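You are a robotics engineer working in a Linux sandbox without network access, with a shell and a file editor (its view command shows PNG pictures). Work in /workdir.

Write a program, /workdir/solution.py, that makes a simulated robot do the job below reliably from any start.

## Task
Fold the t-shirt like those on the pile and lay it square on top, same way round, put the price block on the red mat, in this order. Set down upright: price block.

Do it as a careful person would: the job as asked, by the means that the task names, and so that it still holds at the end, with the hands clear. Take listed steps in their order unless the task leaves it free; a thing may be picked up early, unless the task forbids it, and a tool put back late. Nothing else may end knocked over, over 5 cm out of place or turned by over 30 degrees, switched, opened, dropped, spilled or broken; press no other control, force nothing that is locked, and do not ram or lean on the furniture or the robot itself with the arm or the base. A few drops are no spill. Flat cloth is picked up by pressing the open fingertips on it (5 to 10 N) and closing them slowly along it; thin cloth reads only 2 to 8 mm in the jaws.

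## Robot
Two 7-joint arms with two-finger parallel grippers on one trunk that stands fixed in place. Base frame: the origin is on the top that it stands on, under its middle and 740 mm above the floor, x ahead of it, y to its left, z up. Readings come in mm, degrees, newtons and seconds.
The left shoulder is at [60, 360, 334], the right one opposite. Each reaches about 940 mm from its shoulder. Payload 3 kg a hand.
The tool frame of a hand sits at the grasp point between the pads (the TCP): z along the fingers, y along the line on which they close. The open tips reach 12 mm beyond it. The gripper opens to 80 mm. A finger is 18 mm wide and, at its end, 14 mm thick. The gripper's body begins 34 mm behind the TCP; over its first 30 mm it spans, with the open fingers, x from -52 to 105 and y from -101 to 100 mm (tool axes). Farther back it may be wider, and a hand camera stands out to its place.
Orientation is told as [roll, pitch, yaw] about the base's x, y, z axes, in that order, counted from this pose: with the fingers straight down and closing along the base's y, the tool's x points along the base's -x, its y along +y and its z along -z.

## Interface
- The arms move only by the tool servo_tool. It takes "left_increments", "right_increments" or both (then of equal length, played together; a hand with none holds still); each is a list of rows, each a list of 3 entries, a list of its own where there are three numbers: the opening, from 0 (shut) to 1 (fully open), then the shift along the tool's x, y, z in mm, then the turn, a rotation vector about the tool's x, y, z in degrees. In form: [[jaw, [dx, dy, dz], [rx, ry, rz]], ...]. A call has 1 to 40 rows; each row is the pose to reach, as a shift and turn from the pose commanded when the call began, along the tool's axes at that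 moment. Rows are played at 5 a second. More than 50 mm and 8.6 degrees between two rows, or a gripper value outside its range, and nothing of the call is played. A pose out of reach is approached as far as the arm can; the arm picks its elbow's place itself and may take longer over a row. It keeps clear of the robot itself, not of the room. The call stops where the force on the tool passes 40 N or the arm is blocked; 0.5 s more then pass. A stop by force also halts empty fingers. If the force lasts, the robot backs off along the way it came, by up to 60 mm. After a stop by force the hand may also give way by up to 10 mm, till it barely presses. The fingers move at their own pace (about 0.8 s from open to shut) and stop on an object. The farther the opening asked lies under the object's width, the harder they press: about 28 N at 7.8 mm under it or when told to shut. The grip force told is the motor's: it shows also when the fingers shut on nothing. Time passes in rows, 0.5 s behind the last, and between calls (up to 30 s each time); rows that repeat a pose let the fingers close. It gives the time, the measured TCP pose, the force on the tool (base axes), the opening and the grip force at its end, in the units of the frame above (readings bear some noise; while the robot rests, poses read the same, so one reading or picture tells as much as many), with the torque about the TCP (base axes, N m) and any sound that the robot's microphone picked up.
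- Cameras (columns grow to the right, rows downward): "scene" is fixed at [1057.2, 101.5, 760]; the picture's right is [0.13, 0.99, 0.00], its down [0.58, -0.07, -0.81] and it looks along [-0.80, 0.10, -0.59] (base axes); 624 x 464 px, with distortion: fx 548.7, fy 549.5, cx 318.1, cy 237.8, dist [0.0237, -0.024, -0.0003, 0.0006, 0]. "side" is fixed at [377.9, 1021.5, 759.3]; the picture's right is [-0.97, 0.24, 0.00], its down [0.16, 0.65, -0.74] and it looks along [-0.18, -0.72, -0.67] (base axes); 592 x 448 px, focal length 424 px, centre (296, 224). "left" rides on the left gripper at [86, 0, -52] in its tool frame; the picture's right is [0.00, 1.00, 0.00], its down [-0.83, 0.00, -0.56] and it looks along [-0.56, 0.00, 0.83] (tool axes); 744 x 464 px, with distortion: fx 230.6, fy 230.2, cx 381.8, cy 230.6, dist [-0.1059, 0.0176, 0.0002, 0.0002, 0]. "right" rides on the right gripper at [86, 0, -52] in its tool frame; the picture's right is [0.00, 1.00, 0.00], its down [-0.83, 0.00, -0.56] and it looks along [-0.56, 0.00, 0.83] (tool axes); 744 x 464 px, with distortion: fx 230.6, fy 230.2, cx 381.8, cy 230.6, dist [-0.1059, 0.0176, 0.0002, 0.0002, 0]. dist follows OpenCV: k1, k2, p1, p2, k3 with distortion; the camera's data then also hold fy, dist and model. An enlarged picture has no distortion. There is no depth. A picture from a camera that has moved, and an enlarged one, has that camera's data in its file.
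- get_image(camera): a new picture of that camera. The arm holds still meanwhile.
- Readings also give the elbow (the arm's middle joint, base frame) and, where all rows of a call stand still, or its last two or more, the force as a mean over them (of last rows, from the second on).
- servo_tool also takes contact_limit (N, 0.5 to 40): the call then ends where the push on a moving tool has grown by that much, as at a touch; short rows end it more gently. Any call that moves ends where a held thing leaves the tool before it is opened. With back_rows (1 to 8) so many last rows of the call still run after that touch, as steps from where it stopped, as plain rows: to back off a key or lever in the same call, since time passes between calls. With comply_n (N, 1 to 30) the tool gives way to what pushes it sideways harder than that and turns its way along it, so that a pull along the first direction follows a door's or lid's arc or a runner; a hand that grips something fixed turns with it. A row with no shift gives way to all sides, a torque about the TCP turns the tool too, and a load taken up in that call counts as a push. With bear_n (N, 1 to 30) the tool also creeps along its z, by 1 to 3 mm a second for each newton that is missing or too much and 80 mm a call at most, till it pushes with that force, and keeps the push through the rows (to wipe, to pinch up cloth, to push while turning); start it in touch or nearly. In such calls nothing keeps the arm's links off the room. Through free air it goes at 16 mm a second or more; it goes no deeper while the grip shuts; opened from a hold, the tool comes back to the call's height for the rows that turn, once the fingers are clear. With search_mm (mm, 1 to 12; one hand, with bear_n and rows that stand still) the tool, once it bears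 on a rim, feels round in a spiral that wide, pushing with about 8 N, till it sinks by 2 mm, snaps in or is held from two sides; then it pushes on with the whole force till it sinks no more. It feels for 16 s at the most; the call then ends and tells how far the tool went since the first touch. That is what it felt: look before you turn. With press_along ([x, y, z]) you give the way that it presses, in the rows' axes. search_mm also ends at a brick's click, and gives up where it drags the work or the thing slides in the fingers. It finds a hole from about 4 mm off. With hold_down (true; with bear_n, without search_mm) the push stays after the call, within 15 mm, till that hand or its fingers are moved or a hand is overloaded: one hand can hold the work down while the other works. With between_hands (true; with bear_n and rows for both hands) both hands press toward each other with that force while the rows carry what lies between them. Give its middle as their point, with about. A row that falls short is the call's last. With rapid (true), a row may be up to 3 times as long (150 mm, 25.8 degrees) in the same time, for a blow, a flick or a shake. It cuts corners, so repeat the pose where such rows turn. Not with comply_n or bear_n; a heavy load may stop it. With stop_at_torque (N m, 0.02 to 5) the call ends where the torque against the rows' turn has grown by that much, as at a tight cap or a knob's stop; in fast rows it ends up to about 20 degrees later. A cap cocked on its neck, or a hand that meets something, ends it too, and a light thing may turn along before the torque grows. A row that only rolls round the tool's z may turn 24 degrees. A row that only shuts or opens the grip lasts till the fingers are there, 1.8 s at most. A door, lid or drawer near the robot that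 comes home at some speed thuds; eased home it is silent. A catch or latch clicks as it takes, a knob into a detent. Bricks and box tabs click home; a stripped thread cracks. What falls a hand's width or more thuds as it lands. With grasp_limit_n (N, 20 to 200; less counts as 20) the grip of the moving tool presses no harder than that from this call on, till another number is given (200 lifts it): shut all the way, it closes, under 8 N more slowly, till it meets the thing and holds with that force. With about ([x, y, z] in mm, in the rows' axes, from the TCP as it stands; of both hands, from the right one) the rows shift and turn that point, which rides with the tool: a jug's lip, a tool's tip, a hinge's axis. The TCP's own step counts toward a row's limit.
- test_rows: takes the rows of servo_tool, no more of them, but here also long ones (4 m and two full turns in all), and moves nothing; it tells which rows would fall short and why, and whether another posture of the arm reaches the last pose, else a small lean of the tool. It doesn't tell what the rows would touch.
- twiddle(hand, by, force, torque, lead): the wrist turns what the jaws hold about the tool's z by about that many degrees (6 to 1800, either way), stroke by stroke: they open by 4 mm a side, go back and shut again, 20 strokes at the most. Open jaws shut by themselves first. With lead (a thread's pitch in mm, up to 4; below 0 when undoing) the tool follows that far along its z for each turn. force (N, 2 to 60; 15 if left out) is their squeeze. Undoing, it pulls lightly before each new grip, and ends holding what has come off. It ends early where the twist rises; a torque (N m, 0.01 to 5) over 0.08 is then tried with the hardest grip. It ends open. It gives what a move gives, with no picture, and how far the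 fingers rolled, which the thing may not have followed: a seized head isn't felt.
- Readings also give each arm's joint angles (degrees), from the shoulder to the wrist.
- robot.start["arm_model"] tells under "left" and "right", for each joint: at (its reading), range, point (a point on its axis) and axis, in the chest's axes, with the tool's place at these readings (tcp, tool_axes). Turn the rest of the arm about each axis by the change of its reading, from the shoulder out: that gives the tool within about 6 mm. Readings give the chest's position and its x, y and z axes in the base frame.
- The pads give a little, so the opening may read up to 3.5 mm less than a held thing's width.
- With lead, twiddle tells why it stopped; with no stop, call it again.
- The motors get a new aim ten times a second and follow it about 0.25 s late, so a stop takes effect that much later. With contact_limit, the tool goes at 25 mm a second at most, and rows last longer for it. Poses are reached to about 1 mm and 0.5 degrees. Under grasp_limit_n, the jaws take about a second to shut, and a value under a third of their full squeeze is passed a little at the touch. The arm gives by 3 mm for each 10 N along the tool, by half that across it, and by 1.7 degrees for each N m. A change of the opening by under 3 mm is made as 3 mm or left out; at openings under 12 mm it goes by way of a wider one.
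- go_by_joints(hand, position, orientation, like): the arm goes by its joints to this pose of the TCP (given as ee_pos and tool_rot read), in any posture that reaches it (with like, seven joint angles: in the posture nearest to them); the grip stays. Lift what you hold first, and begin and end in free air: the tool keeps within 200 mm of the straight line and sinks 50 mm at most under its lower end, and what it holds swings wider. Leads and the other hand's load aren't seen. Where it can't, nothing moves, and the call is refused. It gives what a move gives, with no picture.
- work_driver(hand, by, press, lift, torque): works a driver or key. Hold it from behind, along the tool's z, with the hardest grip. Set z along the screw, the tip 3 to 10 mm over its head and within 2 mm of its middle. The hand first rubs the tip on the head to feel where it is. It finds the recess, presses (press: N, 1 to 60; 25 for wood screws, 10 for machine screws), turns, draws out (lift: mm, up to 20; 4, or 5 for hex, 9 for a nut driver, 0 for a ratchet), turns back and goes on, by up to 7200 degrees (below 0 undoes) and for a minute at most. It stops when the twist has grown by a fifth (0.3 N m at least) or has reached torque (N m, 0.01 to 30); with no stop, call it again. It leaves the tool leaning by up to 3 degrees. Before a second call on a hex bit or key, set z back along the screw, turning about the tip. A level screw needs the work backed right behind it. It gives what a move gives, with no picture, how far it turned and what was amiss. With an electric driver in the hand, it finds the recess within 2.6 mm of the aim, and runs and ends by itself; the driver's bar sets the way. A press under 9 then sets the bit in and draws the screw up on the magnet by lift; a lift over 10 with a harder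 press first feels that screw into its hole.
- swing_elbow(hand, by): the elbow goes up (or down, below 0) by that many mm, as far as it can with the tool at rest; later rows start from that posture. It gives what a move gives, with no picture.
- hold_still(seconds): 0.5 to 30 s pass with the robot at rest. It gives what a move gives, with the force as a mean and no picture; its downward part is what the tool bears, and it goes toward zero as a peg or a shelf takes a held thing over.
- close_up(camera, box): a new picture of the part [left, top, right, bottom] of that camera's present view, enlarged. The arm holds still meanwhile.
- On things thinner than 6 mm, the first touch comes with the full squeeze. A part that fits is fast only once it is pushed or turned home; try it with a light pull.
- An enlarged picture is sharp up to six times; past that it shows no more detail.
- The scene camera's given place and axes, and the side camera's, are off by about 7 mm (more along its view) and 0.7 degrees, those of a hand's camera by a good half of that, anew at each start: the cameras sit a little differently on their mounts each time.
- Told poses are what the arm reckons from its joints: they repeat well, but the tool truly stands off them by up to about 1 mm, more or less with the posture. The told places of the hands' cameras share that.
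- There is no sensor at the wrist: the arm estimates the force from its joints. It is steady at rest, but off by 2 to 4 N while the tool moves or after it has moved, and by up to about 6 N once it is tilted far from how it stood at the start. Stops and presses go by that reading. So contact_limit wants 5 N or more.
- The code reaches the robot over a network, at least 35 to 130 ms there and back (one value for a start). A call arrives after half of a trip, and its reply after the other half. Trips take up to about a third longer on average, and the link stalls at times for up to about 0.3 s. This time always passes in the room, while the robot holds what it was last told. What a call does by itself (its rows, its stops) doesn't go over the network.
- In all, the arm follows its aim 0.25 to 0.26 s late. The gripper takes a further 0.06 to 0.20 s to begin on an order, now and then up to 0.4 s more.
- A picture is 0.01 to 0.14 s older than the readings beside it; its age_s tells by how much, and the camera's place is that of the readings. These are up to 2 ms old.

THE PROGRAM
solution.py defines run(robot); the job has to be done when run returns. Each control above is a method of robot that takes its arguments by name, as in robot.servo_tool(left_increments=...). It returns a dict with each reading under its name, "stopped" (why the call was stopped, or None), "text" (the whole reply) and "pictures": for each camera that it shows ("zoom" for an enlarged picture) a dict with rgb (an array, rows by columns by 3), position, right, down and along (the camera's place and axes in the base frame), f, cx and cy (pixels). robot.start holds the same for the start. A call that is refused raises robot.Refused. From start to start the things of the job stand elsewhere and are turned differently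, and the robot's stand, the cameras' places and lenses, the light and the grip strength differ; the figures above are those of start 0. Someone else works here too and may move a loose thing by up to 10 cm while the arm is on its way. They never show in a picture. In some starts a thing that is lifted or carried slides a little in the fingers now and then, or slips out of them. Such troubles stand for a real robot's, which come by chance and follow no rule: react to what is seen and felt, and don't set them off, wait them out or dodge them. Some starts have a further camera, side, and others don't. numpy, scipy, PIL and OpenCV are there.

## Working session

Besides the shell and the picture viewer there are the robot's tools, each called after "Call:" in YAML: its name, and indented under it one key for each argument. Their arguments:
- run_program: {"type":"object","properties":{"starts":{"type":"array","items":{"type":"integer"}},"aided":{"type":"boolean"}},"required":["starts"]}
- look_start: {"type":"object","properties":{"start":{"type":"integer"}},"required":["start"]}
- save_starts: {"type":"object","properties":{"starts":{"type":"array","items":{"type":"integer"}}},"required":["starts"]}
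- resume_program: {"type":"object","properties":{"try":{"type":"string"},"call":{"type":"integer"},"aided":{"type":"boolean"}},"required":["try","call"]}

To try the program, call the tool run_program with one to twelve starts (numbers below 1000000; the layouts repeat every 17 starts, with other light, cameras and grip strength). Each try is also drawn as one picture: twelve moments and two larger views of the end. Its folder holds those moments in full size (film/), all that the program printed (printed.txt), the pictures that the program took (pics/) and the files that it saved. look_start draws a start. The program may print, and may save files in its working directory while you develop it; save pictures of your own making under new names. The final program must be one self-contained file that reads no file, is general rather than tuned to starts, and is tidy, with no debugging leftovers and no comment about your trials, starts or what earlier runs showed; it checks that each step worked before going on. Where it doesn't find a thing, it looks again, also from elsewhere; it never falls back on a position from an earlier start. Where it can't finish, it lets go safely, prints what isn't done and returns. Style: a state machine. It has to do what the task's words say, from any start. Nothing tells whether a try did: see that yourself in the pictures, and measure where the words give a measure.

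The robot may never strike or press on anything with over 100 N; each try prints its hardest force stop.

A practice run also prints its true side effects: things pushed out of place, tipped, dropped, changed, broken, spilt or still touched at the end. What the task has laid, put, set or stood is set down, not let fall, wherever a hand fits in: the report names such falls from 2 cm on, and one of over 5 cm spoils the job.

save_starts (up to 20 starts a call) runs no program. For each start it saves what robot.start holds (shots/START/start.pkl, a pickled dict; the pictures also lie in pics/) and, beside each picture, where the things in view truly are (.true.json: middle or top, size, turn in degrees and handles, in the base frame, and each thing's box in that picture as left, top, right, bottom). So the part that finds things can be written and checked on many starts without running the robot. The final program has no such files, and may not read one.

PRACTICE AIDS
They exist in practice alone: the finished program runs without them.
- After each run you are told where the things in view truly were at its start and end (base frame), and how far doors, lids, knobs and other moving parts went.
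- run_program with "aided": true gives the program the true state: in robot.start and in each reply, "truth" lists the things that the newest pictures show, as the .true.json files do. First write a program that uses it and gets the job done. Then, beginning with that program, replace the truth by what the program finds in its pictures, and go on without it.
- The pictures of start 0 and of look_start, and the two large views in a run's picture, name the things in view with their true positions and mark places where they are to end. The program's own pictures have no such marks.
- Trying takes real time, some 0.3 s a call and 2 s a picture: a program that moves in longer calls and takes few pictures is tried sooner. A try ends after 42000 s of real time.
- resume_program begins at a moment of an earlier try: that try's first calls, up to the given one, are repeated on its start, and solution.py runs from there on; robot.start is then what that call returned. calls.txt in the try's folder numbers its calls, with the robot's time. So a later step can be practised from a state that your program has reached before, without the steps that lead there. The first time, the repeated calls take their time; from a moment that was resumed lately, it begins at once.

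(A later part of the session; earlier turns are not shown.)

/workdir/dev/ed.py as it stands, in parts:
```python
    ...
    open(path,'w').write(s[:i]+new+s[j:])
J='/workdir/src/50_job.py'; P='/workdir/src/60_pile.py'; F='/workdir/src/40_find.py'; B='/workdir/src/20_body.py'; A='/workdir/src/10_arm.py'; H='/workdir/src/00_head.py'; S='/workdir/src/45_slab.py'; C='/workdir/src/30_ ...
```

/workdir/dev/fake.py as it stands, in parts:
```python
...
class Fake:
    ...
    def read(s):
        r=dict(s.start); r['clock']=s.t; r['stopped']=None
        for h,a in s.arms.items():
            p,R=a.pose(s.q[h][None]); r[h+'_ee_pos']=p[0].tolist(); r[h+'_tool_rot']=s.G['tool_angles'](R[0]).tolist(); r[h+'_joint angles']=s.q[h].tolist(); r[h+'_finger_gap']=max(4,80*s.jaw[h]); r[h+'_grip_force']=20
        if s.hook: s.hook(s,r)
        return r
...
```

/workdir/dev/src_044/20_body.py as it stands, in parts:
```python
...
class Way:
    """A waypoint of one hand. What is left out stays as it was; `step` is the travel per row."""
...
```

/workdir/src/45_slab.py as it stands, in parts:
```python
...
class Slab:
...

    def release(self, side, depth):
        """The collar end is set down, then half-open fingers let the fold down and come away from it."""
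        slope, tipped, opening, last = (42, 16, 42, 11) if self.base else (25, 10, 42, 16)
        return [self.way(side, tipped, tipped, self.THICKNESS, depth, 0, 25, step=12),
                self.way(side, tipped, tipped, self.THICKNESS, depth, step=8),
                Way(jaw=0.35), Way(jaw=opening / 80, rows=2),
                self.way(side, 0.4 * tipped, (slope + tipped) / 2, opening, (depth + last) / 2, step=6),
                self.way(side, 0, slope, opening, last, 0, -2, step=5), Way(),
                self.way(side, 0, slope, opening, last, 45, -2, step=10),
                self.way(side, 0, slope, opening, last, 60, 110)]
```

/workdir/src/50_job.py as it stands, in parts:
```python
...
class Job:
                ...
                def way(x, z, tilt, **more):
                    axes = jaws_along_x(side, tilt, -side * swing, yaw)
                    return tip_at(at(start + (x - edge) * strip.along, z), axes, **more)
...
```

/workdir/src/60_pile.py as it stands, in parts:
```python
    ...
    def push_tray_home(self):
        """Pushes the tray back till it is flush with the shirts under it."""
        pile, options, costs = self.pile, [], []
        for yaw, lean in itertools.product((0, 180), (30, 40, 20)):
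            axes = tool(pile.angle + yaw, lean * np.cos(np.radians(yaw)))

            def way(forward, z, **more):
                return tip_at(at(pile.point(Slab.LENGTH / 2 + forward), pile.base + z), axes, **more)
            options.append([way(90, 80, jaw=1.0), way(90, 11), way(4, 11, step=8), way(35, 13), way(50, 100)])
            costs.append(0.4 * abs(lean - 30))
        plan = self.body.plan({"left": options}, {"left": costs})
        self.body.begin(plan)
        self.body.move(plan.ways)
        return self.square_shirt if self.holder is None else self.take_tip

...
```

```bash
cd /workdir; cat dev/devtools.py; cat dev/creep.py; cat dev/shots.py; ls runs/049_start133 runs/049_start133/film
```

```text
import time, pickle, builtins, sys
def print(*a,**k):
    with open("dev.txt","a") as f, np.printoptions(precision=0,suppress=True): builtins.print(*[round(float(x),1) if isinstance(x,(float,np.floating)) else x for x in a],file=f)
class Logged:
    def __init__(self, robot):
        self._r = robot; self.start = robot.start; self.Refused = robot.Refused; self.n=0; self.t=robot.start["clock"]
    def __getattr__(self, name):
        def call(**kw):
            t=time.time()
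            r = getattr(self._r, name)(**kw)
            self.n+=1
            with open("log.pkl", "ab") as f: pickle.dump((name, kw, {k: v for k, v in r.items() if k != "pictures"}), f)
            if "clock" in r and name not in ("get_image","close_up"):
                hs=[h for h in HANDS if h+"_increments" in kw or kw.get("hand")==h]
                print("  #%d %s t=%.0f (+%.1f, real %.0f)"%(self.n,name[:5],r["clock"],r["clock"]-self.t,time.time()-t), *["%s %s %s F%s gap %s/%s"%(h[0].upper(),np.round(r[h+"_ee_pos"]).astype(int).tolist(),np.round(r[h+"_tool_rot"]).astype(int).tolist(),np.round(r[h+"_contact_force"]).astype(int).tolist(),r[h+"_finger_gap"],r[h+"_grip_force"]) for h in hs], "STOP "+r["stopped"][:110] if r["stopped"] else "")
            self.t=r.get("clock",self.t)
            return r
        return call
def tshirt(b):
    ts=[t for t in b.reading.get("truth",[]) if t["name"]=="yellow t-shirt"]
    if ts: b.known=ts[0]; print("  truth",*[np.array(ts[0][k]).astype(int).tolist() for k in ("own_corners","neck","top_z")],ts[0]["lies_open"])
    return getattr(b,"known",None)
def explain(b,name,p):
    room=b.room; out=[]; name=sys._getframe(2).f_code.co_name
    for hand,q in p.postures.items():
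        arm=room.arms[hand]; centres,radii=arm.spheres(q),arm.radii
        moving,wrist,foot=arm.link>=2,arm.link>=5,arm.link<=1
        c,r=centres[:,moving],radii[moving]; fixed=room.TRUNK
        own=np.linalg.norm(centres[:,wrist,None]-centres[:,None,foot],axis=3)
        d=dict(trunk=(np.linalg.norm(c[:,:,None]-fixed[:,:3],axis=3)-r[:,None]-fixed[:,3]),back=(c[:,:,0]-r)-room.back_wall,side=(c[:,:,1]-r)-WORKSPACE_SIDES[0],
          table=3*(np.hypot(np.maximum(c[:,:-1,0]-room.front_edge,0),np.maximum(c[:,:-1,2],0))-r[:-1]),joint=3*np.minimum(q-arm.low,arm.high-q),own=own-radii[wrist,None]-radii[foot],jerk=36-2*np.abs(np.diff(q,axis=0,prepend=q[:1]))+35)
        tcp=arm.pose(q)[0]
        for k,v in d.items():
            if v.min()<15:
                i=np.unravel_index(v.argmin(),v.shape); out.append("%s.%s%s=%d@%s"%(hand[0],k,i[1]+1 if k in("joint","jerk") else "",v.min(),tcp[i[0]].astype(int).tolist()))
    if len(p.postures)==2:
        v=room.between(p.postures)
        if v.min()<25: out.append("between=%d@%s"%(v.min(),room.arms["left"].pose(p.postures["left"])[0][v.argmin()].astype(int).tolist()))
    if name!="look_down" or p.clearance<15: print("PLAN",name,round(p.clearance),{h[0]:int(o) for h,o in p.option.items()},*out)
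_plan=Body.plan
def _logged_plan(self,*a,**k):
    p=_plan(self,*a,**k); explain(self,"",p); return p
Body.plan=_logged_plan
class Dev(Job):
    def watch(self):
        for c in ("scene","side"):
            try: self.body.call("get_image",camera=c)
            except NoRoom: pass
        tshirt(self.body)
        if self.tray: self.slabs()
    def step(self,state):
        print("STATE",state.__name__,"call",self.body.robot.n)
        return super().step(state)
    def let_go(self):
        import traceback
        e=sys.exc_info()[1]
        if e is not None:
            if not isinstance(e,Setback): print("CRASH",traceback.format_exc())
            self.watch()
        return super().let_go()
    def check_packet(self):
        try: return super().check_packet()
        finally:
            p=self.packet
            if p: print("packet", p.centre, p.angle, p.length, p.width, p.sides, "full", 100 * p.fullness, "sun", p.sun, "F", p.sun_to_fold)
    def shirt_offset(self,slab):
        o=super().shirt_offset(slab); print("offset",o); self.watch(); return o
    def slabs(self): print("  T",*["%s y%s t%s|"%(np.round(x["centre"]).astype(int).tolist(),x.get("yaw"),x.get("tilt")) for x in self.body.reading.get("truth",[]) if x["name"].startswith("folded")])
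    def see_slab(self,*a):
        s=super().see_slab(*a); print("slab",s.centre,s.angle); self.slabs(); return s
    def named(self,p):
        t=tshirt(self.body)
        if not t: return ""
        d=np.linalg.norm(np.array(t["own_corners"])[:,:len(p)]-p,axis=1); return "%s(%d)"%(("hem0","hem1","sleeve2","sleeve3")[d.argmin()],d.min())
    def lift(self,hand,s,tip,*a): print("LIFT",hand,tip,self.named(tip),a[-1]); return super().lift(hand,s,tip,*a)
    def choose_tip(self,tips,axis):
        t=super().choose_tip(tips,axis); print("TIPS holder",self.named(self.body.position(self.holder)),[p.astype(int).tolist() for p in tips],"took",t,self.named(t)); return t
    def see_shirt(self,*a):
        s=super().see_shirt(*a); tshirt(self.body); return s
def drive(job,state,most=40):
    n=0
    try:
        while state and n<most:
            print("STATE",state.__name__,"call",job.body.robot.n); job.tries[state]+=1; state=state(); n+=1
    except Setback as e: print("SETBACK",e); job.watch()
    except Exception:
        import traceback; print(traceback.format_exc())
"""creep.py RUN: hem corners / sleeves / neck along the tray's axis at each picture stop"""
import sys,glob,re,numpy as np
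for d in sorted(glob.glob('/workdir/runs/%s*'%sys.argv[1])):
    L=open(d+'/dev.txt').read().split('\n'); on=False; out=[]; tr=None; off=''
    for l in L:
        if l.startswith('STATE return_tray') or l.startswith('BEGIN'): on=True
        if l.startswith('STATE put_block'): break
        if not on: continue
        if l.startswith('offset') or l.startswith('AT '): off=l
        if l.startswith('  truth'): tr=np.array([int(x) for x in re.findall(r'-?\d+',l)[:15]]).reshape(5,3)
        if l.startswith('  T ') and tr is not None and '[' in l:
            ts=[(np.array([int(a),int(b),int(c)]),float(y),t) for a,b,c,y,t in re.findall(r'\[(-?\d+), (-?\d+), (-?\d+)\] y([-\d.]+) t(\w+)',l)]
            c,y,t=min(ts,key=lambda t:np.linalg.norm(t[0]-tr.mean(0)-[50,0,-20])); a=np.radians(y-90)
            s=(tr[:,:2]-c[:2])@[np.cos(a),np.sin(a)]
            out.append('   hem %4.0f sleeves %4.0f neck %4.0f  tilt %s z %d %s'%(s[:2].mean(),s[2:4].mean(),s[4],t,c[2],off)); off=''
    print(d.split('/')[-1]); print('\n'.join(out))
"""shots.py RUNDIR CAM [size scale cols]: crops of a fixed camera round the shirt, at each of its pictures"""
import sys,glob,os
from geo import *
from spreads import calls
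d='/workdir/runs/'+sys.argv[1]; cam=sys.argv[2]; half=int(sys.argv[3]) if len(sys.argv)>3 else 75; k=float(sys.argv[4]) if len(sys.argv)>4 else 2.6
cs=[c for c in calls(d) if c[0]=='get_image' and c[1]['camera']==cam]
fs=[f for f in sorted(glob.glob(d+'/pics/*_%s.png'%cam)) if '/000_' not in f][-len(cs):]
ims=[]; c=np.array([400,250,30])
for f,call in zip(fs,cs):
    p=load(f); t=[t for t in call[2].get('truth',[]) if t['name']=='yellow t-shirt']
    if t: c=np.array(t[0]['centre'])+[30,0,0]
    v=c-p['position']; u,w=[int(p[a]+p['f']*(v@p[b])/(v@p['along'])) for a,b in(('cx','right'),('cy','down'))]
    im=np.pad(p['rgb'],((200,200),(200,200),(0,0)))[w+200-half:w+200+half,u+200-half:u+200+half]
    im=cv2.resize(im,None,fx=k,fy=k,interpolation=cv2.INTER_CUBIC); cv2.putText(im,os.path.basename(f)[:3],(4,16),0,0.5,(255,0,255),2); ims.append(im)
save('/tmp/s.png',tile(ims[-12:],int(sys.argv[5]) if len(sys.argv)>5 else 4))
runs/049_start133:
calls.txt
dev.txt
film
film.png
log.pkl
pics
printed.txt
solution.py

runs/049_start133/film:
00_0s.png
01_25s.png
02_43s.png
03_68s.png
04_97s.png
05_117s.png
06_158s.png
07_193s.png
08_243s.png
09_294s.png
10_328s.png
11_362s.png
```

```bash
cd /workdir; for k in 133 154 162; do echo == $k; awk '/STATE fetch_tray/{on=1} on' runs/049_start$k/dev.txt | grep -vE "^PLAN" | head -40 | cut -c1-200; done
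```

```text
== 133
STATE fetch_tray call 112
slab [189. 569.] -14.9
  T [188, 570, 52] y75.0 t0| [148, 603, 31] y76.0 t0| [142, 597, 10] y73.0 t0|
  #114 go_by t=268 (+3.0, real 2) L [323, 534, 152] [-45, 0, -105] F[0, 0, 1] gap 79.8/0.0 
  #115 servo t=272 (+3.8, real 5) L [269, 548, 103] [-75, 0, -105] F[-4, -1, -1] gap 79.8/0.0 
  #116 servo t=274 (+1.8, real 4) L [269, 548, 103] [-75, 0, -105] F[-4, -1, -1] gap 13.2/33.1 
  #117 servo t=276 (+1.6, real 3) L [277, 546, 159] [-86, 0, -105] F[-3, 0, 0] gap 13.2/32.5 
  #118 servo t=280 (+4.8, real 7) L [463, 242, 161] [-86, 0, -90] F[-4, 0, 1] gap 13.2/32.8 
  #119 servo t=283 (+2.9, real 4) L [459, 241, 47] [-80, 0, -90] F[-4, 1, 1] gap 13.2/33.0 
  #120 servo t=288 (+4.8, real 6) L [527, 242, 130] [-65, 0, -90] F[-2, 0, 1] gap 42.2/0.0 
STATE check_packet call 120
  #121 go_by t=292 (+3.7, real 4) L [395, 10, 399] [0, 34, 0] F[-1, 0, 1] gap 42.2/0.0 
  #122 servo t=293 (+1.4, real 1) L [395, 10, 399] [0, 34, 0] F[-1, 0, 1] gap 80.0/0.1 
  truth [[291, -14, 18], [285, 42, 14], [291, -2, 29], [297, -4, 21]] [268, 9, 48] 59 0.2
packet [364.   8.] 17.5 245.1 202.0 [-84.  90.] full 69.7 sun [-4.  4.] F 126.7
Setback in check_packet: the shirt is not folded neatly
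  truth [[291, -14, 18], [285, 42, 14], [291, -2, 29], [297, -4, 21]] [268, 9, 48] 59 0.2
  T
STATE start_over call 125
  #126 go_by t=294 (+1.1, real 1) L [399, 14, 399] [0, 34, 0] F[-2, -2, 3] gap 80.0/0.1 
  truth [[291, -14, 18], [285, 42, 14], [291, -2, 29], [297, -4, 21]] [268, 9, 48] 59 0.2
  truth [[291, -14, 18], [285, 42, 14], [291, -2, 29], [297, -4, 21]] [268, 9, 48] 59 0.2
LIFT right [260. -72.] hem0(66) 2
  #128 go_by t=299 (+4.8, real 4) L [460, 360, 360] [0, 0, 0] F[1, 0, 2] gap 80.0/0.0 
  #129 go_by t=302 (+3.1, real 2) R [276, -54, 83] [0, 0, 47] F[0, 0, -2] gap 39.9/0.1 
  #130 servo t=303 (+1.0, real 14) R [278, -55, 23] [0, 0, 47] F[-1, 1, 0] gap 39.9/0.0 
  #131 servo t=305 (+1.5, real 37) R [278, -54, 19] [0, 0, 47] F[-2, -2, 7] gap 39.9/0.3 
  #132 servo t=306 (+1.6, real 42) R [278, -54, 19] [0, 0, 47] F[-2, -2, 7] gap 39.9/0.3 
  #133 servo t=308 (+1.6, real 42) R [278, -54, 18] [0, 0, 47] F[-1, 1, 6] gap 6.9/19.1 
  #134 servo t=309 (+1.0, real 24) R [278, -54, 29] [0, 0, 47] F[-2, 1, -2] gap 6.7/17.9 
  #135 servo t=313 (+3.8, real 90) R [355, -140, 687] [0, 0, 47] F[-1, 1, -3] gap 6.7/17.8 
STATE return_tray call 135
  #136 go_by t=316 (+2.7, real 61) L [527, 241, 98] [-45, 0, -90] F[-1, 0, 3] gap 80.0/0.2 
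  #137 servo t=321 (+5.2, real 114) L [451, 242, 24] [-86, 0, -90] F[-5, 0, 1] gap 30.0/0.0 
  #138 servo t=322 (+1.4, real 26) L [451, 242, 24] [-86, 0, -90] F[-5, 0, 1] gap 0.0/25.4 
AT shut 0.0
  truth [[361, -105, 660], [321, -125, 470], [358, -90, 655], [359, -98, 652]] [336, -120, 677] 715 0.1
  T
  #141 servo t=328 (+6.2, real 133) L [527, 242, 98] [-45, 0, -90] F[0, -1, 1] gap 30.0/0.1 
Setback in return_tray: the fingers shut on nothing
== 154
STATE fetch_tray call 246
slab [235. 540.] 8.9
  T [235, 543, 52] y98.0 t0| [185, 559, 31] y97.0 t0| [180, 554, 10] y94.0 t0|
  #248 go_by t=562 (+3.3, real 2) L [373, 562, 152] [-45, 0, -81] F[-2, -3, 2] gap 80.0/0.1 
  #249 servo t=566 (+3.8, real 4) L [317, 552, 104] [-75, 0, -81] F[-4, -5, 4] gap 80.0/0.1 
  #250 servo t=567 (+1.7, real 3) L [316, 552, 104] [-75, 0, -81] F[-4, -5, 4] gap 13.6/34.3 
  #251 servo t=569 (+1.7, real 2) L [325, 554, 159] [-86, 0, -81] F[-5, -5, 4] gap 13.6/34.4 
  #252 servo t=573 (+4.4, real 6) L [462, 238, 160] [-86, 0, -90] F[-4, -4, 6] gap 13.6/34.4 
  #253 servo t=576 (+3.0, real 3) L [457, 237, 46] [-80, 0, -90] F[-3, -4, 4] gap 13.6/33.4 
  #254 servo t=581 (+4.7, real 4) L [526, 238, 129] [-65, 0, -90] F[-2, -5, 4] gap 41.6/0.1 
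STATE check_packet call 254
  #255 go_by t=584 (+3.0, real 12) L [394, 3, 399] [0, 34, 0] F[-2, -1, 1] gap 41.6/0.1 
  #256 servo t=585 (+1.3, real 1) L [394, 3, 399] [0, 34, 0] F[-2, -1, 2] gap 79.6/0.0 
  truth [[283, -21, 10], [283, 28, 11], [302, 52, 10], [315, -36, 12]] [281, 5, 46] 56 0.2
packet [354.   3.] 1.0 216.9 169.7 [-80.  80.] full 92.3 sun [-11.   5.] F 119.3
STATE load_tray call 257
  #258 go_by t=587 (+1.9, real 1) L [463, 239, 399] [0, 34, 0] F[0, -2, 3] gap 79.6/0.0 
  #260 go_by t=589 (+1.7, real 1) L [341, 620, 399] [0, 34, 0] F[-2, -2, 2] gap 79.6/0.1 
  #262 go_by t=592 (+2.6, real 2) L [342, 0, 399] [0, 34, 0] F[-2, -1, 2] gap 79.6/0.0 
  #264 go_by t=593 (+1.9, real 1) L [460, 360, 360] [0, 0, 0] F[0, -1, 0] gap 79.6/0.0 
  #265 go_by t=595 (+1.7, real 1) R [342, -400, 399] [0, 34, 0] F[3, -3, -2] gap 40.4/0.1 
  #266 servo t=596 (+1.4, real 1) R [342, -400, 399] [0, 34, 0] F[3, -4, -2] gap 80.0/0.1 
  #268 go_by t=598 (+1.8, real 1) L [342, 330, 399] [0, 34, 0] F[-1, -1, 2] gap 79.6/0.1 
  #269 go_by t=600 (+1.7, real 1) R [460, -360, 360] [0, 0, 0] F[0, -2, 0] gap 80.0/0.0 
Setback in load_tray: the pile's top shirt was not found
  truth [[283, -21, 10], [283, 28, 11], [302, 52, 10], [315, -36, 12]] [281, 5, 46] 56 0.2
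  T
STATE check_packet call 272
  #273 go_by t=603 (+2.6, real 2) L [395, 4, 399] [0, 34, 0] F[-2, -2, 1] gap 79.6/0.1 
  truth [[283, -21, 10], [283, 28, 11], [302, 52, 10], [315, -36, 12]] [281, 5, 46] 56 0.2
packet [353.   3.] 0.0 218.0 170.0 [-81.  79.] full 91.9 sun [-10.   5.] F 118.8
STATE load_tray call 274
  #275 go_by t=605 (+2.3, real 1) L [464, 237, 398] [0, 34, 0] F[-2, -1, 2] gap 79.6/0.1 
  #277 go_by t=607 (+2.5, real 2) L [342, 620, 399] [0, 34, 0] F[-2, -3, 2] gap 79.6/0.2 
  #279 go_by t=610 (+3.1, real 2) L [342, 1, 398] [0, 34, 0] F[-2, -2, 1] gap 79.6/0.1 
  #281 go_by t=613 (+2.5, real 2) L [461, 360, 360] [0, 0, 0] F[1, 1, 0] gap 79.6/0.1 
  #282 go_by t=615 (+1.8, real 1) R [342, -400, 399] [0, 34, 0] F[4, -3, -1] gap 80.0/0.1 
  #284 go_by t=617 (+1.8, real 1) L [342, 329, 399] [0, 34, 0] F[-1, -2, 1] gap 79.6/0.0 
  #285 go_by t=618 (+1.7, real 1) R [460, -360, 360] [0, 0, 0] F[0, -2, 0] gap 80.0/0.0 
Setback in load_tray: the pile's top shirt was not found
== 162
STATE fetch_tray call 55
slab [262.  21.] -17.2
  T [262, 23, 52] y72.0 t0| [219, 45, 31] y72.0 t0| [212, 40, 10] y70.0 t0|
  #57 go_by t=103 (+3.1, real 2) L [396, -20, 152] [-45, 0, -107] F[-1, 0, 0] gap 80.0/0.0 
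  #58 servo t=107 (+3.8, real 5) L [341, -4, 104] [-75, 0, -107] F[0, 1, -1] gap 80.0/0.7 
  #59 servo t=109 (+1.8, real 4) L [342, -4, 104] [-75, 0, -107] F[0, 1, 0] gap 13.7/21.9 
  #60 servo t=110 (+1.6, real 3) L [349, -7, 160] [-86, 0, -107] F[0, 0, -2] gap 13.7/22.2 
  #61 servo t=115 (+5.1, real 8) L [513, 384, 162] [-86, 0, -90] F[1, 0, 0] gap 13.7/22.1 
  #62 servo t=118 (+3.0, real 5) L [509, 383, 47] [-80, 0, -90] F[0, 0, 0] gap 13.7/22.5 
  #63 servo t=123 (+4.8, real 6) L [577, 384, 129] [-65, 0, -90] F[1, 1, -2] gap 41.8/0.1 
STATE lift_heap call 63
  #64 go_by t=127 (+3.5, real 3) L [322, 0, 399] [0, 34, 0] F[2, 0, 0] gap 41.8/0.0 
  #65 servo t=128 (+1.4, real 1) L [322, 0, 399] [0, 34, 0] F[2, 0, 0] gap 79.8/0.0 
  #67 go_by t=130 (+2.2, real 2) L [460, 360, 360] [0, 0, 0] F[0, -3, -2] gap 79.8/0.0 
  #68 go_by t=132 (+1.8, real 2) R [353, -380, 399] [0, 34, 0] F[-1, 2, 1] gap 80.0/0.1 
  truth [[299, -415, 1], [324, -477, 1], [340, -516, 5], [261, -341, 1]] [298, -538, 1] 73 0.2
  truth [[299, -415, 1], [324, -477, 1], [340, -516, 5], [261, -341, 1]] [298, -538, 1] 73 0.2
LIFT right [ 240. -322.] sleeve3(28) 0
  #70 go_by t=135 (+3.1, real 2) R [266, -348, 85] [0, 28, -24] F[0, 0, 0] gap 80.0/0.0 
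  #71 servo t=136 (+1.0, real 13) R [265, -348, 26] [0, 28, -25] F[0, 1, 2] gap 40.0/0.0 
  #72 servo t=138 (+1.6, real 44) R [263, -347, 20] [0, 28, -25] F[1, 0, 2] gap 40.0/0.1 
  #73 servo t=139 (+1.6, real 46) R [262, -346, 19] [0, 28, -25] F[3, 0, 7] gap 40.0/0.0 
  #74 servo t=141 (+2.0, real 62) R [262, -347, 19] [0, 28, -25] F[0, 0, 7] gap 7.0/15.1 
  #75 servo t=142 (+0.8, real 23) R [261, -346, 31] [0, 28, -25] F[0, 1, 3] gap 6.9/14.9 
  #76 servo t=146 (+4.0, real 94) R [351, -141, 689] [0, 0, -25] F[1, 0, -1] gap 6.9/14.9 
STATE shove_pile_aside call 76
  #77 servo t=149 (+2.9, real 58) R [403, -572, 637] [0, 0, -25] F[0, 0, -2] gap 6.9/15.2 
  #78 go_by t=151 (+1.8, real 36) L [312, 33, 399] [0, 34, 0] F[-1, 1, -1] gap 79.8/0.0 
slab [223.  39.] -16.6
  T [219, 45, 31] y72.0 t0| [212, 40, 10] y70.0 t0|
  #80 go_by t=154 (+3.4, real 66) L [290, 148, 99] [0, 0, -107] F[1, -3, -2] gap 79.8/0.0 
  #81 servo t=155 (+1.2, real 24) L [290, 148, 99] [0, 0, -107] F[1, -3, -2] gap 79.8/0.0 
  #82 servo t=164 (+8.7, real 175) L [219, -90, 19] [0, 0, -58] F[0, -1, -3] gap 79.8/0.1 
  #83 servo t=173 (+8.6, real 172) L [371, -328, 19] [0, 0, -80] F[0, -1, -1] gap 79.8/0.0 
  #84 servo t=174 (+1.4, real 28) L [399, -312, 109] [0, 0, -80] F[0, -2, -2] gap 79.8/0.1 
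STATE shove_pile_aside call 84
  #85 go_by t=177 (+3.1, real 49) L [466, -201, 399] [0, 34, 45] F[1, -1, -2] gap 79.8/0.2 
slab [ 394. -427.] 11.4
  T [386, -433, 31] y101.0 t0|
  #87 go_by t=180 (+3.3, real 52) L [460, 360, 360] [0, 0, 0] F[1, -2, -4] gap 79.8/0.1 
```

```bash
cd /workdir; for k in 148 155; do echo == $k; awk '/STATE return_tray/{on=1} /STATE put_block/{on=0} on' runs/049_start$k/dev.txt | grep -vE "^PLAN|truth" | tail -24 | cut -c1-200; done; cd dev; python3 creep.py 049_start | grep -v "^$" | head -70; grep -n "SLID_OUT\b.*=\|OVERHANG.*=\|NUDGE.*=\|JUT.*=" ../src/50_job.py
```

```text
== 148
STATE return_tray call 183
  #184 go_by t=440 (+2.5, real 1) L [478, 231, 399] [0, 34, 0] F[0, 0, -2] gap 54.2/0.0 
  #185 servo t=441 (+1.4, real 1) L [478, 231, 399] [0, 34, 0] F[0, 0, -3] gap 80.0/0.0 
offset [7. 3.]
  T [421, 235, 10] y88.0 t0|
  #189 go_by t=444 (+3.0, real 2) L [592, 231, 98] [45, 0, 90] F[1, -1, -2] gap 80.0/0.1 
  #190 servo t=449 (+5.2, real 21) L [516, 231, 24] [86, 0, 90] F[1, -3, -3] gap 30.0/0.2 
  #191 servo t=451 (+1.6, real 9) L [516, 231, 24] [86, 0, 90] F[0, -3, -3] gap 13.2/43.8 
AT shut 13.2
  T [419, 235, 16] y88.0 t5|
  #194 servo t=454 (+3.5, real 18) L [516, 231, 169] [86, 0, 90] F[0, -1, -4] gap 13.2/43.6 
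  #195 servo t=460 (+5.2, real 29) L [257, 535, 168] [86, 0, 69] F[0, -1, -4] gap 13.2/44.1 
  #196 servo t=462 (+2.2, real 12) L [248, 538, 105] [74, 0, 69] F[1, -2, -3] gap 13.2/43.6 
  #197 servo t=467 (+5.2, real 36) L [320, 512, 167] [48, 0, 69] F[-1, 0, -1] gap 42.0/0.0 
STATE push_tray_home call 197
AT laid
  T [231, 548, 52] y68.0 t0| [146, 587, 31] y70.0 t0| [139, 582, 10] y67.0 t0|
  #200 go_by t=470 (+3.3, real 6) L [338, 504, 131] [0, 40, -21] F[0, -1, -2] gap 42.0/0.1 
  #201 servo t=474 (+4.0, real 28) L [300, 519, 151] [0, 40, -21] F[-1, 0, -3] gap 80.0/0.1 
STATE square_shirt call 201
AT home
  T [192, 564, 52] y67.0 t0| [108, 603, 31] y70.0 t0| [101, 597, 10] y67.0 t0|
  #204 go_by t=476 (+2.0, real 3) L [212, 578, 399] [0, 34, 0] F[-1, 0, -1] gap 80.0/0.0 
offset [37.  5.]
== 155
STATE return_tray call 136
  #137 go_by t=338 (+0.9, real 1) L [422, 246, 399] [0, 34, 0] F[1, -2, 0] gap 80.0/0.2 
offset [11. -0.]
  T [375, 248, 10] y87.0 t0|
  #141 go_by t=341 (+3.0, real 2) L [535, 239, 98] [-45, 0, -92] F[0, -2, -1] gap 80.0/0.1 
  #142 servo t=346 (+5.1, real 82) L [459, 243, 24] [-86, 0, -92] F[-3, -4, -2] gap 29.6/0.1 
  #143 servo t=348 (+1.4, real 30) L [459, 243, 24] [-86, 0, -92] F[-3, -4, -1] gap 13.3/33.7 
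AT shut 13.3
  T [364, 249, 17] y87.0 t4|
  #146 servo t=351 (+3.3, real 59) L [460, 243, 169] [-86, 0, -92] F[0, -3, -1] gap 13.3/33.5 
  #147 servo t=357 (+6.2, real 115) L [184, 598, 169] [-86, 0, -88] F[-2, -4, 1] gap 13.3/34.0 
  #148 servo t=359 (+2.1, real 35) L [175, 597, 107] [-74, 0, -88] F[-2, -4, -2] gap 13.3/34.3 
  #149 servo t=365 (+5.6, real 100) L [251, 600, 169] [-48, 0, -88] F[-1, -2, -1] gap 41.4/0.1 
STATE push_tray_home call 149
AT laid
  T [154, 601, 52] y90.0 t0| [60, 603, 31] y92.0 t0| [56, 599, 10] y89.0 t0|
  #152 go_by t=368 (+3.0, real 11) L [269, 601, 132] [0, 30, 2] F[0, -3, 0] gap 41.4/0.1 
  #153 servo t=372 (+4.0, real 72) L [228, 599, 152] [0, 30, 2] F[0, -3, -1] gap 79.4/0.0 
STATE square_shirt call 153
AT home
  T [119, 594, 52] y97.0 t0| [25, 597, 31] y93.0 t0| [21, 593, 10] y90.0 t0|
  #156 go_by t=374 (+1.9, real 8) L [212, 594, 399] [0, 34, 0] F[1, -2, -1] gap 79.4/0.0 
offset [31. -8.]
  #160 go_by t=375 (+1.0, real 1) L [212, 594, 399] [0, 34, 0] F[1, -2, -1] gap 79.4/0.1 
049_start133
049_start139
   hem  -46 sleeves  -42 neck  -86  tilt 0 z 10 offset [ 5. -6.]
   hem  -50 sleeves  -45 neck  -90  tilt 4 z 17 AT shut 13.6
   hem  -54 sleeves  -49 neck  -95  tilt 0 z 52 AT laid
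   hem  -54 sleeves  -49 neck  -95  tilt 0 z 52 AT home
049_start141
   hem  -46 sleeves  -13 neck  -69  tilt 0 z 10 offset [12. -0.]
   hem  -50 sleeves  -18 neck  -79  tilt 4 z 17 AT shut 13.3
   hem  -55 sleeves  -22 neck  -85  tilt 0 z 52 AT laid
   hem  -55 sleeves  -22 neck  -85  tilt 0 z 52 AT home
049_start147
   hem  -58 sleeves  -23 neck  -92  tilt 0 z 10 offset [ 4. -3.]
   hem  -61 sleeves  -26 neck  -97  tilt 4 z 16 AT shut 13.2
   hem  -65 sleeves  -30 neck -104  tilt 0 z 52 AT laid
   hem  -63 sleeves  -29 neck -103  tilt 0 z 52 AT home
049_start148
   hem  -42 sleeves  -26 neck  -95  tilt 0 z 10 offset [17.  3.]
   hem  -44 sleeves  -30 neck  -97  tilt 5 z 19 AT shut 21.0
   hem  -43 sleeves  -28 neck  -96  tilt 0 z 10 
   hem  -43 sleeves  -28 neck  -96  tilt 0 z 10 offset [7. 3.]
   hem  -44 sleeves  -30 neck  -97  tilt 5 z 16 AT shut 13.2
   hem  -58 sleeves  -45 neck -118  tilt 0 z 52 AT laid
   hem  -66 sleeves  -53 neck -123  tilt 0 z 52 AT home
049_start149
   hem  -40 sleeves  -39 neck  -83  tilt 0 z 10 offset [13. -1.]
   hem  -43 sleeves  -42 neck  -87  tilt 5 z 17 AT shut 13.0
   hem  -45 sleeves  -44 neck  -90  tilt 0 z 52 AT laid
   hem  -46 sleeves  -45 neck  -92  tilt 0 z 52 AT home
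049_start151
   hem  -41 sleeves  -31 neck  -89  tilt 0 z 10 offset [4. 0.]
   hem  -46 sleeves  -36 neck  -95  tilt 4 z 16 AT shut 13.2
   hem  -47 sleeves  -38 neck  -99  tilt 0 z 52 AT laid
   hem  -48 sleeves  -38 neck  -99  tilt 0 z 52 AT home
049_start152
   hem  -54 sleeves  -47 neck  -91  tilt 0 z 10 offset [ 5. -1.]
   hem  -57 sleeves  -50 neck  -93  tilt 5 z 16 AT shut 13.2
   hem  -60 sleeves  -52 neck  -96  tilt 0 z 52 AT laid
   hem  -60 sleeves  -53 neck  -97  tilt 0 z 52 AT home
049_start154
   hem   67 sleeves   70 neck   61  tilt 0 z 31 AT shut 0.0
049_start155
   hem  -45 sleeves  -21 neck  -79  tilt 0 z 10 offset [11. -0.]
   hem  -47 sleeves  -23 neck  -82  tilt 4 z 17 AT shut 13.3
   hem  -64 sleeves  -40 neck -102  tilt 0 z 52 AT laid
   hem  -72 sleeves  -49 neck -109  tilt 0 z 52 AT home
049_start157
   hem  -57 sleeves  -14 neck  -74  tilt 0 z 10 offset [19.  1.]
   hem  -58 sleeves  -15 neck  -76  tilt 4 z 17 AT shut 14.0
   hem  -61 sleeves  -17 neck  -79  tilt 0 z 52 AT laid
   hem  -62 sleeves  -18 neck  -80  tilt 0 z 52 AT home
049_start162
8:    SLID_OUT = 42.0  # how far the tray stands out from the pile when it is taken
9:    OVERHANG = 48.0  # how far it stands out over the table's front edge
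10:    NUDGE = 8.0  # how far it is pushed back from there before it is gripped
11:    JUT = 7.0  # how far the folded shirt is laid out over its fold, so that a finger can lift it
```

```bash
cd /workdir; cat dev/ends.py; cat dev/finals.py; for k in 139 141 147 149 151 152 157; do echo $k $(grep -E "^JUT|^offset|^packet" runs/049_start$k/dev.txt | tail -4| tr '\n' ' ' | cut -c1-250) $(grep JUT runs/049_start$k/dev.txt); done; cd dev; python3 ends.py 049
```

```text
"""ends.py RUN...: the last overhead view of the pile in final (undev) tries, with the pile's outline"""
import sys,glob,os,re
from geo import *
G={}; exec(open('/workdir/dev/final_v1.py').read(),G); g=type('g',(),G)
ims=[]
for run in sys.argv[1:]:
  for d in sorted(glob.glob('/workdir/runs/%s*'%run)):
    fs=sorted(f for f in glob.glob(d+'/pics/*_left.png') if '/000_' not in f)
    first=None
    for f in fs[:9]:
        p=load(f); s=g.find_slab(g.Picture(p),500,42)
        if s is not None and (first is None or np.linalg.norm(p['position'][:2]-s.centre)<best): first=s; best=np.linalg.norm(p['position'][:2]-s.centre)
    cand=[f for f in fs[-16:] if load(f)['position'][2]>400 and np.linalg.norm(load(f)['position'][:2]-[max(first.centre[0],170),first.centre[1]])<32]
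    if not cand: print(d,'none'); continue
    p=load(cand[-1]); x0,y0=first.centre-165
    im=ortho(p,x0,x0+330,y0,y0+330,80,1.0)
    q=np.array([first.point(a*108,b*94.5) for a,b in((1,1),(1,-1),(-1,-1),(-1,1))])-[x0,y0]
    cv2.polylines(im,[q[:,::-1].round().astype(np.int32)],True,(0,255,255),1)
    cv2.putText(im,d.split('/')[-1].replace('_start',' '),(4,16),0,0.6,(255,0,255),2); ims.append(im)
save('/tmp/s.png',tile(ims,4))
"""finals.py RUN...: the overhead views on the tray and on the pile"""
import sys,glob,os,re
from geo import *
from spreads import calls
rows=[]
for run in sys.argv[1:]:
  for d in sorted(glob.glob('/workdir/runs/%s*'%run)):
    txt=open(d+'/dev.txt').read()
    cs=calls(d); idx=[n for n,c in enumerate(cs) if c[0]=='get_image' and c[1]['camera']=='left']
    fs=[f for f in sorted(glob.glob(d+'/pics/*_left.png')) if '/000_' not in f]
    if len(fs)!=len(idx): print(d,'mismatch'); continue
    a=re.findall(r'STATE return_tray call (\d+)',txt); b=re.findall(r'STATE put_block call (\d+)',txt)
    ims=[]
    for ns,z in ((a,45),(b,88)):
        if not ns: continue
        k=max(i for i,n in enumerate(idx) if n<int(ns[0])); p=load(fs[k]); t=[t for t in cs[idx[k]][2].get('truth',[]) if t['name']=='yellow t-shirt']
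        c=np.array(t[0]['centre'][:2]) if t else p['position'][:2]-[25,0]; res=1.0; x0,y0=c-160
        im=ortho(p,x0,x0+320,y0,y0+320,z,res); cv2.putText(im,d.split('/')[-1].replace('_start',' ')+(' top %d'%t[0]['top_z'] if t else ''),(4,16),0,0.6,(255,0,255),2); ims.append(im)
    if ims: rows.append(np.vstack(ims+[np.zeros_like(ims[0])]*(2-len(ims))))
save('/tmp/s.png',tile(rows,5))
139 packet [335. 7.] 0.0 230.0 170.0 [-79. 79.] full 89.8 sun [14. 3.] F 101.4 packet [335. 7.] 0.0 232.0 170.0 [-79. 79.] full 89.3 sun [14. 3.] F 102.4 offset [ 5. -6.] offset [ 3. -6.] JUT 2.0
141 packet [394. -7.] 0.0 226.0 180.0 [-86. 82.] full 90.4 sun [23. -6.] F 89.6 packet [395. -8.] 0.0 224.0 180.0 [-86. 82.] full 90.9 sun [23. -6.] F 89.3 offset [12. -0.] offset [8. 1.] JUT 7.0
147 packet [341. 2.] 5.0 225.0 167.4 [-80. 75.] full 90.3 sun [16. -6.] F 96.7 packet [340. 2.] 5.0 225.0 168.0 [-80. 74.] full 89.6 sun [17. -6.] F 95.8 offset [ 4. -3.] offset [ 1. -2.] JUT 2.0
149 packet [401. 9.] 3.0 209.3 176.1 [-84. 81.] full 91.4 sun [-1. -3.] F 105.4 packet [401. 9.] 2.5 209.3 176.1 [-84. 81.] full 91.5 sun [-0. -3.] F 104.8 offset [13. -1.] offset [11. -2.] JUT 7.0
151 packet [346. -1.] 0.5 222.1 173.8 [-81. 82.] full 92.3 sun [14. 5.] F 97.4 packet [348. -1.] 1.0 220.1 173.7 [-81. 82.] full 93.1 sun [12. 5.] F 97.7 offset [4. 0.] offset [2. 2.] JUT 2.0
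152 packet [394. -12.] 2.5 225.1 172.1 [-80. 81.] full 91.0 sun [15. 7.] F 97.6 packet [395. -11.] 2.5 223.4 171.4 [-81. 81.] full 92.2 sun [14. 7.] F 97.5 offset [ 5. -1.] offset [ 4. -2.] JUT 2.0
157 packet [346. -1.] 5.0 221.0 181.7 [-85. 84.] full 86.1 sun [15. -3.] F 95.2 packet [346. -1.] 5.0 220.8 181.1 [-85. 84.] full 86.5 sun [15. -2.] F 95.1 offset [19. 1.] offset [14. -2.] JUT 12.0
/workdir/runs/049_start154 none
/workdir/runs/049_start162 none
```

View /tmp/s.png

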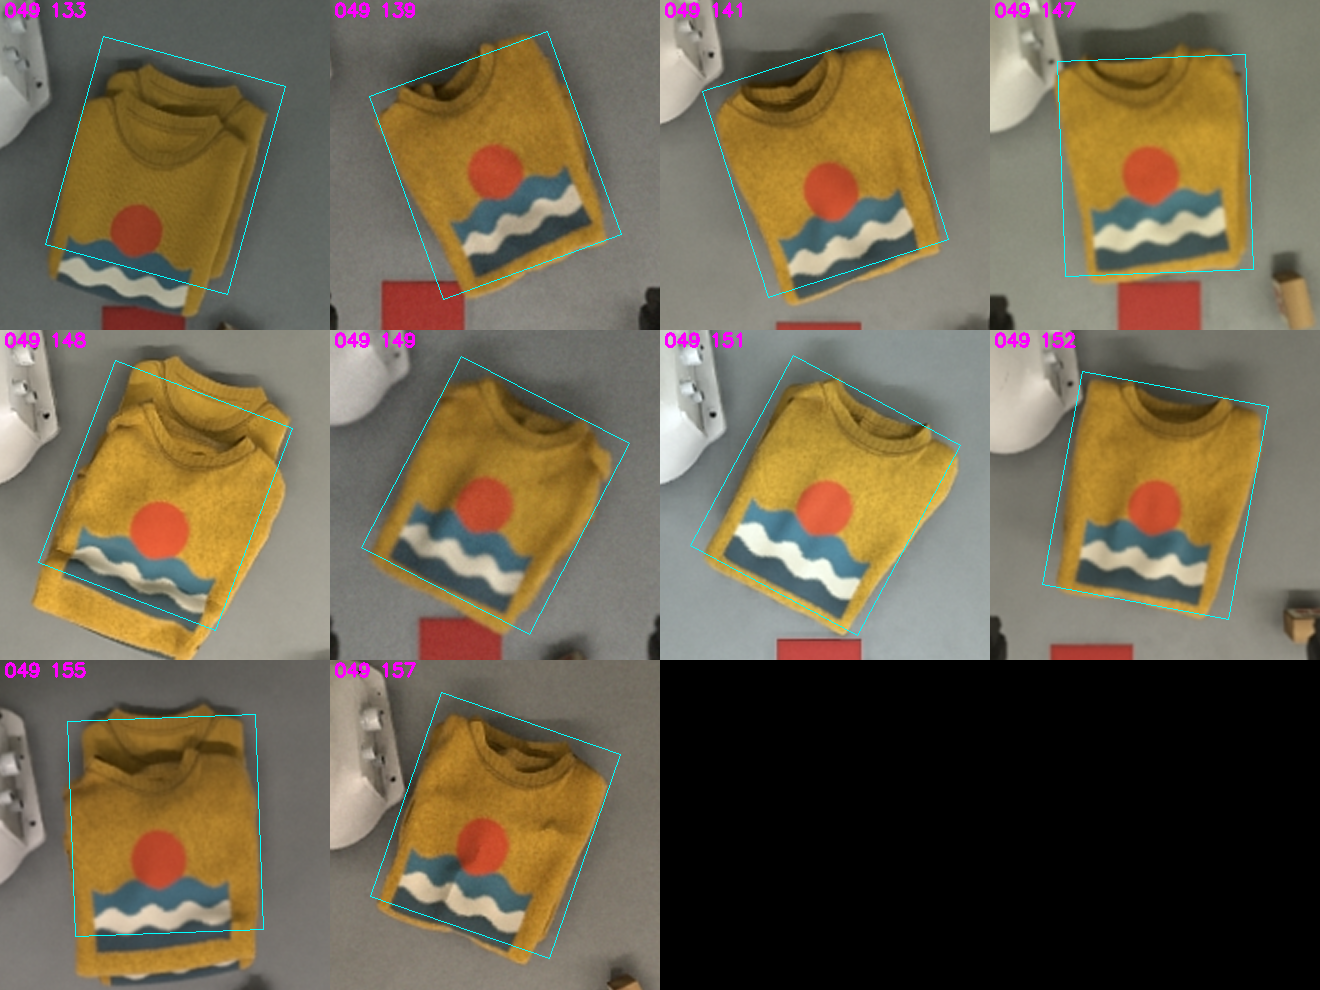

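```bash
cd /workdir; rm -rf dev/src_049; cp -r src dev/src_049; python3 - <<'E'
import re
p='src/45_slab.py'; s=open(p).read()
i=s.index('    def release(self')
s=s[:i]+'''    def release(self, side, depth):
        """The collar end is set down, then the fingers open, let the fold down and come away clear of it."""
        slope, tipped, opening, last = (42, 16, 56, 12) if self.base else (25, 10, 80, 18)
        return [self.way(side, tipped, tipped, self.THICKNESS, depth, 0, 25, step=12),
                self.way(side, tipped, tipped, self.THICKNESS, depth, step=8),
                Way(jaw=0.5 * opening / 80), Way(jaw=0.8 * opening / 80), Way(jaw=opening / 80, rows=2),
                self.way(side, tipped / 4, (slope + tipped) / 2, opening, (depth + last) / 2, step=6),
                self.way(side, 0, slope, opening, last, 0, -5, step=5), Way(),
                self.way(side, 0, slope, opening, last, 55, -5, step=10),
                self.way(side, 0, slope, opening, last, 65, 110)]
'''
open(p,'w').write(s)
p='src/50_job.py'; s=open(p).read()
s=s.replace("JUT = 7.0 ","JUT = 4.0 ")
open(p,'w').write(s)
p='src/60_pile.py'; s=open(p).read()
s=s.replace("[way(90, 80, jaw=1.0), way(90, 11), way(4, 11, step=8)","[way(110, 80, jaw=1.0), way(110, 11), way(4, 11, step=8)")
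open(p,'w').write(s)
E
cat dev/fakeD.py | head -50; cat final.sh; cat src/00_head.py
```

```text
"""layout 9 with made-up sightings"""
from fake import *
from piles import layout
import time
G={}; exec(open('/workdir/solution.py').read(),G); G['print']=lambda *a:print('   ',*[x for x in a if isinstance(x,(str,int,dict))]) if a[0]=='PLAN' and (a[2]>-1 or a[1]!='shove') else 0; g=type('g',(),G)
n=9; L=layout(n); os.chdir('/tmp'); edge=L['red mat']['top'][0]+85
f=Fake(G,n); f.room.front_edge=edge; job=g.Job(f); job.edge=job.body.room.front_edge=edge
def rect(c,a,l,w):
    v=g.direction(a); u=g.leftward(v); return g.Box(np.array([np.array(c)+i*l/2*v+j*w/2*u for i,j in ((1,1),(1,-1),(-1,-1),(-1,1))]),a)
job.pile=job.home=pile=g.Slab(L['pile']['centre'][:2],L['pile']['yaw']-90,42); W=dict(slab=pile,block=rect(L['price block']['centre'][:2],L['price block']['yaw'],56,28))
rng=np.random.default_rng(int(sys.argv[1])); sd=float(sys.argv[2])
def fs(p,e,base,near=None):
    if base==21: s=g.Slab(job.pile.centre+sd*rng.normal(size=2),job.pile.angle+sd/3*rng.normal(),21); print('      pile',s.centre.round(),round(s.angle)); return s
    return W['slab'] if base else g.Slab(near-[3,0],0,0)
G['find_shirt']=lambda *a:None; G['find_slab']=fs; G['find_sun']=lambda p,e,z,near:rect(near,0,5,5)
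G['find_block']=lambda *a:W['block']; G['find_mat']=lambda *a:rect(L['red mat']['top'][:2],90,100,70)
pk=rect((edge+27-109,5),4,218,172); pk.sun=np.array([10,2]); pk.sun_to_fold=99; pk.sides=np.array([-80,80]); job.mat=G['find_mat']()
def check_packet(): return job.load_tray if job.tray.is_in_the_middle() else job.fetch_tray
def lift_heap():
    b=job.body; b.begin(b.plan({'right':[[g.Way(job.hanging_place('right'),g.tool(-30))]]})); b.move({'right':[g.Way(jaw=0)]}); job.holder='right'; return job.make_room()
def take_tip(): job.holder=None; job.body.move({'right':[g.Way(jaw=1)]}); job.packet=pk; return job.check_packet
job.check_packet=check_packet; job.lift_heap=lift_heap; job.take_tip=take_tip
offs=iter([[-42,0],[-44,3],[8,0]]); job.shirt_offset=lambda s:np.array(next(offs))
gap=job.body.gap
def fakegap(h):
    fr=sys._getframe(1)
    return 13 if fr.f_code.co_name=='ferry' else fr.f_locals['width'] if fr.f_code.co_name=='move_block' else gap(h)
job.body.gap=fakegap
mb=job.move_block
def move_block(b,goal,l): print('    block ->',goal.round()); mb(b,goal,l); W['block']=rect(goal,90,56,28)
job.move_block=move_block
G['find_rim']=lambda *a:486.0
state=job.clear_front
try:
  while state:
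    name=state.__name__; t=time.time(); nx=state(); print(name,'%.1fs'%(time.time()-t)); job.repeats=job.repeats+1 if nx==state else 0; state=nx
    if name=='slide_tray_out': W['slab']=g.Slab(pile.point(42),pile.angle,42)
except g.Setback as e: print('    SETBACK',state.__name__,e)
print(job.undone)
#!/bin/sh
cd /workdir; cat src/[0-8]*.py > solution.py; python3 -m py_compile solution.py; rm -rf __pycache__
"""Fold a crumpled t-shirt, lay it on the pile, then put the price block on the red mat.

The job is a state machine (class Job). Without setbacks it goes through these states:

  survey                                        find the table's edge, the mat and the pile
  lift_heap, take_tip, spread_hem, lay_flat     hang the shirt up, hold it out, and lay it flat, print down
  measure_shirt, fold_left_side, fold_right_side, fold_in_half, check_packet
  clear_front, slide_tray_out, fetch_tray       borrow the pile's stiff top shirt as a tray
  load_tray, return_tray, push_tray_home        carry the folded shirt to the pile on it
  square_shirt                                  check that it lies flush with the pile, or draw it there
  put_block

A pile that stands in the middle of the table is pushed aside for the folding and then pushed back.
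Lengths are in mm and angles in degrees, in the robot's base frame, unless said otherwise.
"""
import collections
import contextlib
import itertools

import cv2
import numpy as np
from scipy import ndimage
from scipy.spatial.transform import Rotation

HANDS = ("left", "right")
SIDE = {"left": 1, "right": -1}
OTHER = {"left": "right", "right": "left"}
UP = np.array([0.0, 0.0, 1.0])
POINTING_DOWN = np.diag([-1.0, 1.0, -1.0])
FINGERTIP = 12.0

SHIRT_WIDTH, SHIRT_LENGTH = 315.0, 425.0
FOLDED_WIDTH, FOLDED_LENGTH = 189.0, 229.0
WORKSPACE_SIDES = (-730.0, 1200.0)
WIDEST_TABLE = 930.0
BLOCK_SIZE = (56.0, 28.0, 36.0)
MAT_SIZE = (100.0, 70.0, 3.0)

FOLD, STACK, PLACE = "fold the t-shirt", "lay it square on the pile", "put the price block on the red mat"


class Setback(Exception):
    """A step did not work out; the state machine decides how to go on."""


class NoRoom(Setback):
    """The arms cannot make a move without touching something; nothing has moved."""


class Missed(Setback):
    """A grip took nothing, and all lies as it did."""


def unit(v):
    v = np.asarray(v, float)
    return v / (np.linalg.norm(v) + 1e-12)


def heading(v):
    return float(np.degrees(np.arctan2(v[1], v[0])))


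def direction(angle):
    return np.array([np.cos(np.radians(angle)), np.sin(np.radians(angle))])


def leftward(v):
    return np.array([-v[1], v[0]])


def wrap(angle, period=360.0):
    return (angle + period / 2) % period - period / 2


def at(xy, z):
    return np.array([xy[0], xy[1], z], float)


def turn(axis, angle):
    return Rotation.from_rotvec(unit(axis) * np.radians(angle)).as_matrix()


def tool(yaw, pitch=0.0, roll=0.0):
    """Tool axes. The camera faces `yaw`; a positive pitch swings the fingers back, toward its mount."""
    return Rotation.from_euler("xyz", [roll, pitch, yaw], degrees=True).as_matrix() @ POINTING_DOWN


def jaws_along_x(side, tilt=0.0, swing=0.0, yaw=0.0):
    """Tool axes that close along x, with the camera mounted on `side` (+1 is left).

    `tilt` turns the fingers toward the robot, `swing` turns them to the left between the pads.
    """
    return turn(UP, yaw) @ turn([0, 1, 0], tilt) @ turn([1, 0, 0], swing) @ tool(-90 * side)


def tool_angles(axes):
    return Rotation.from_matrix(axes @ POINTING_DOWN).as_euler("xyz", degrees=True)
```

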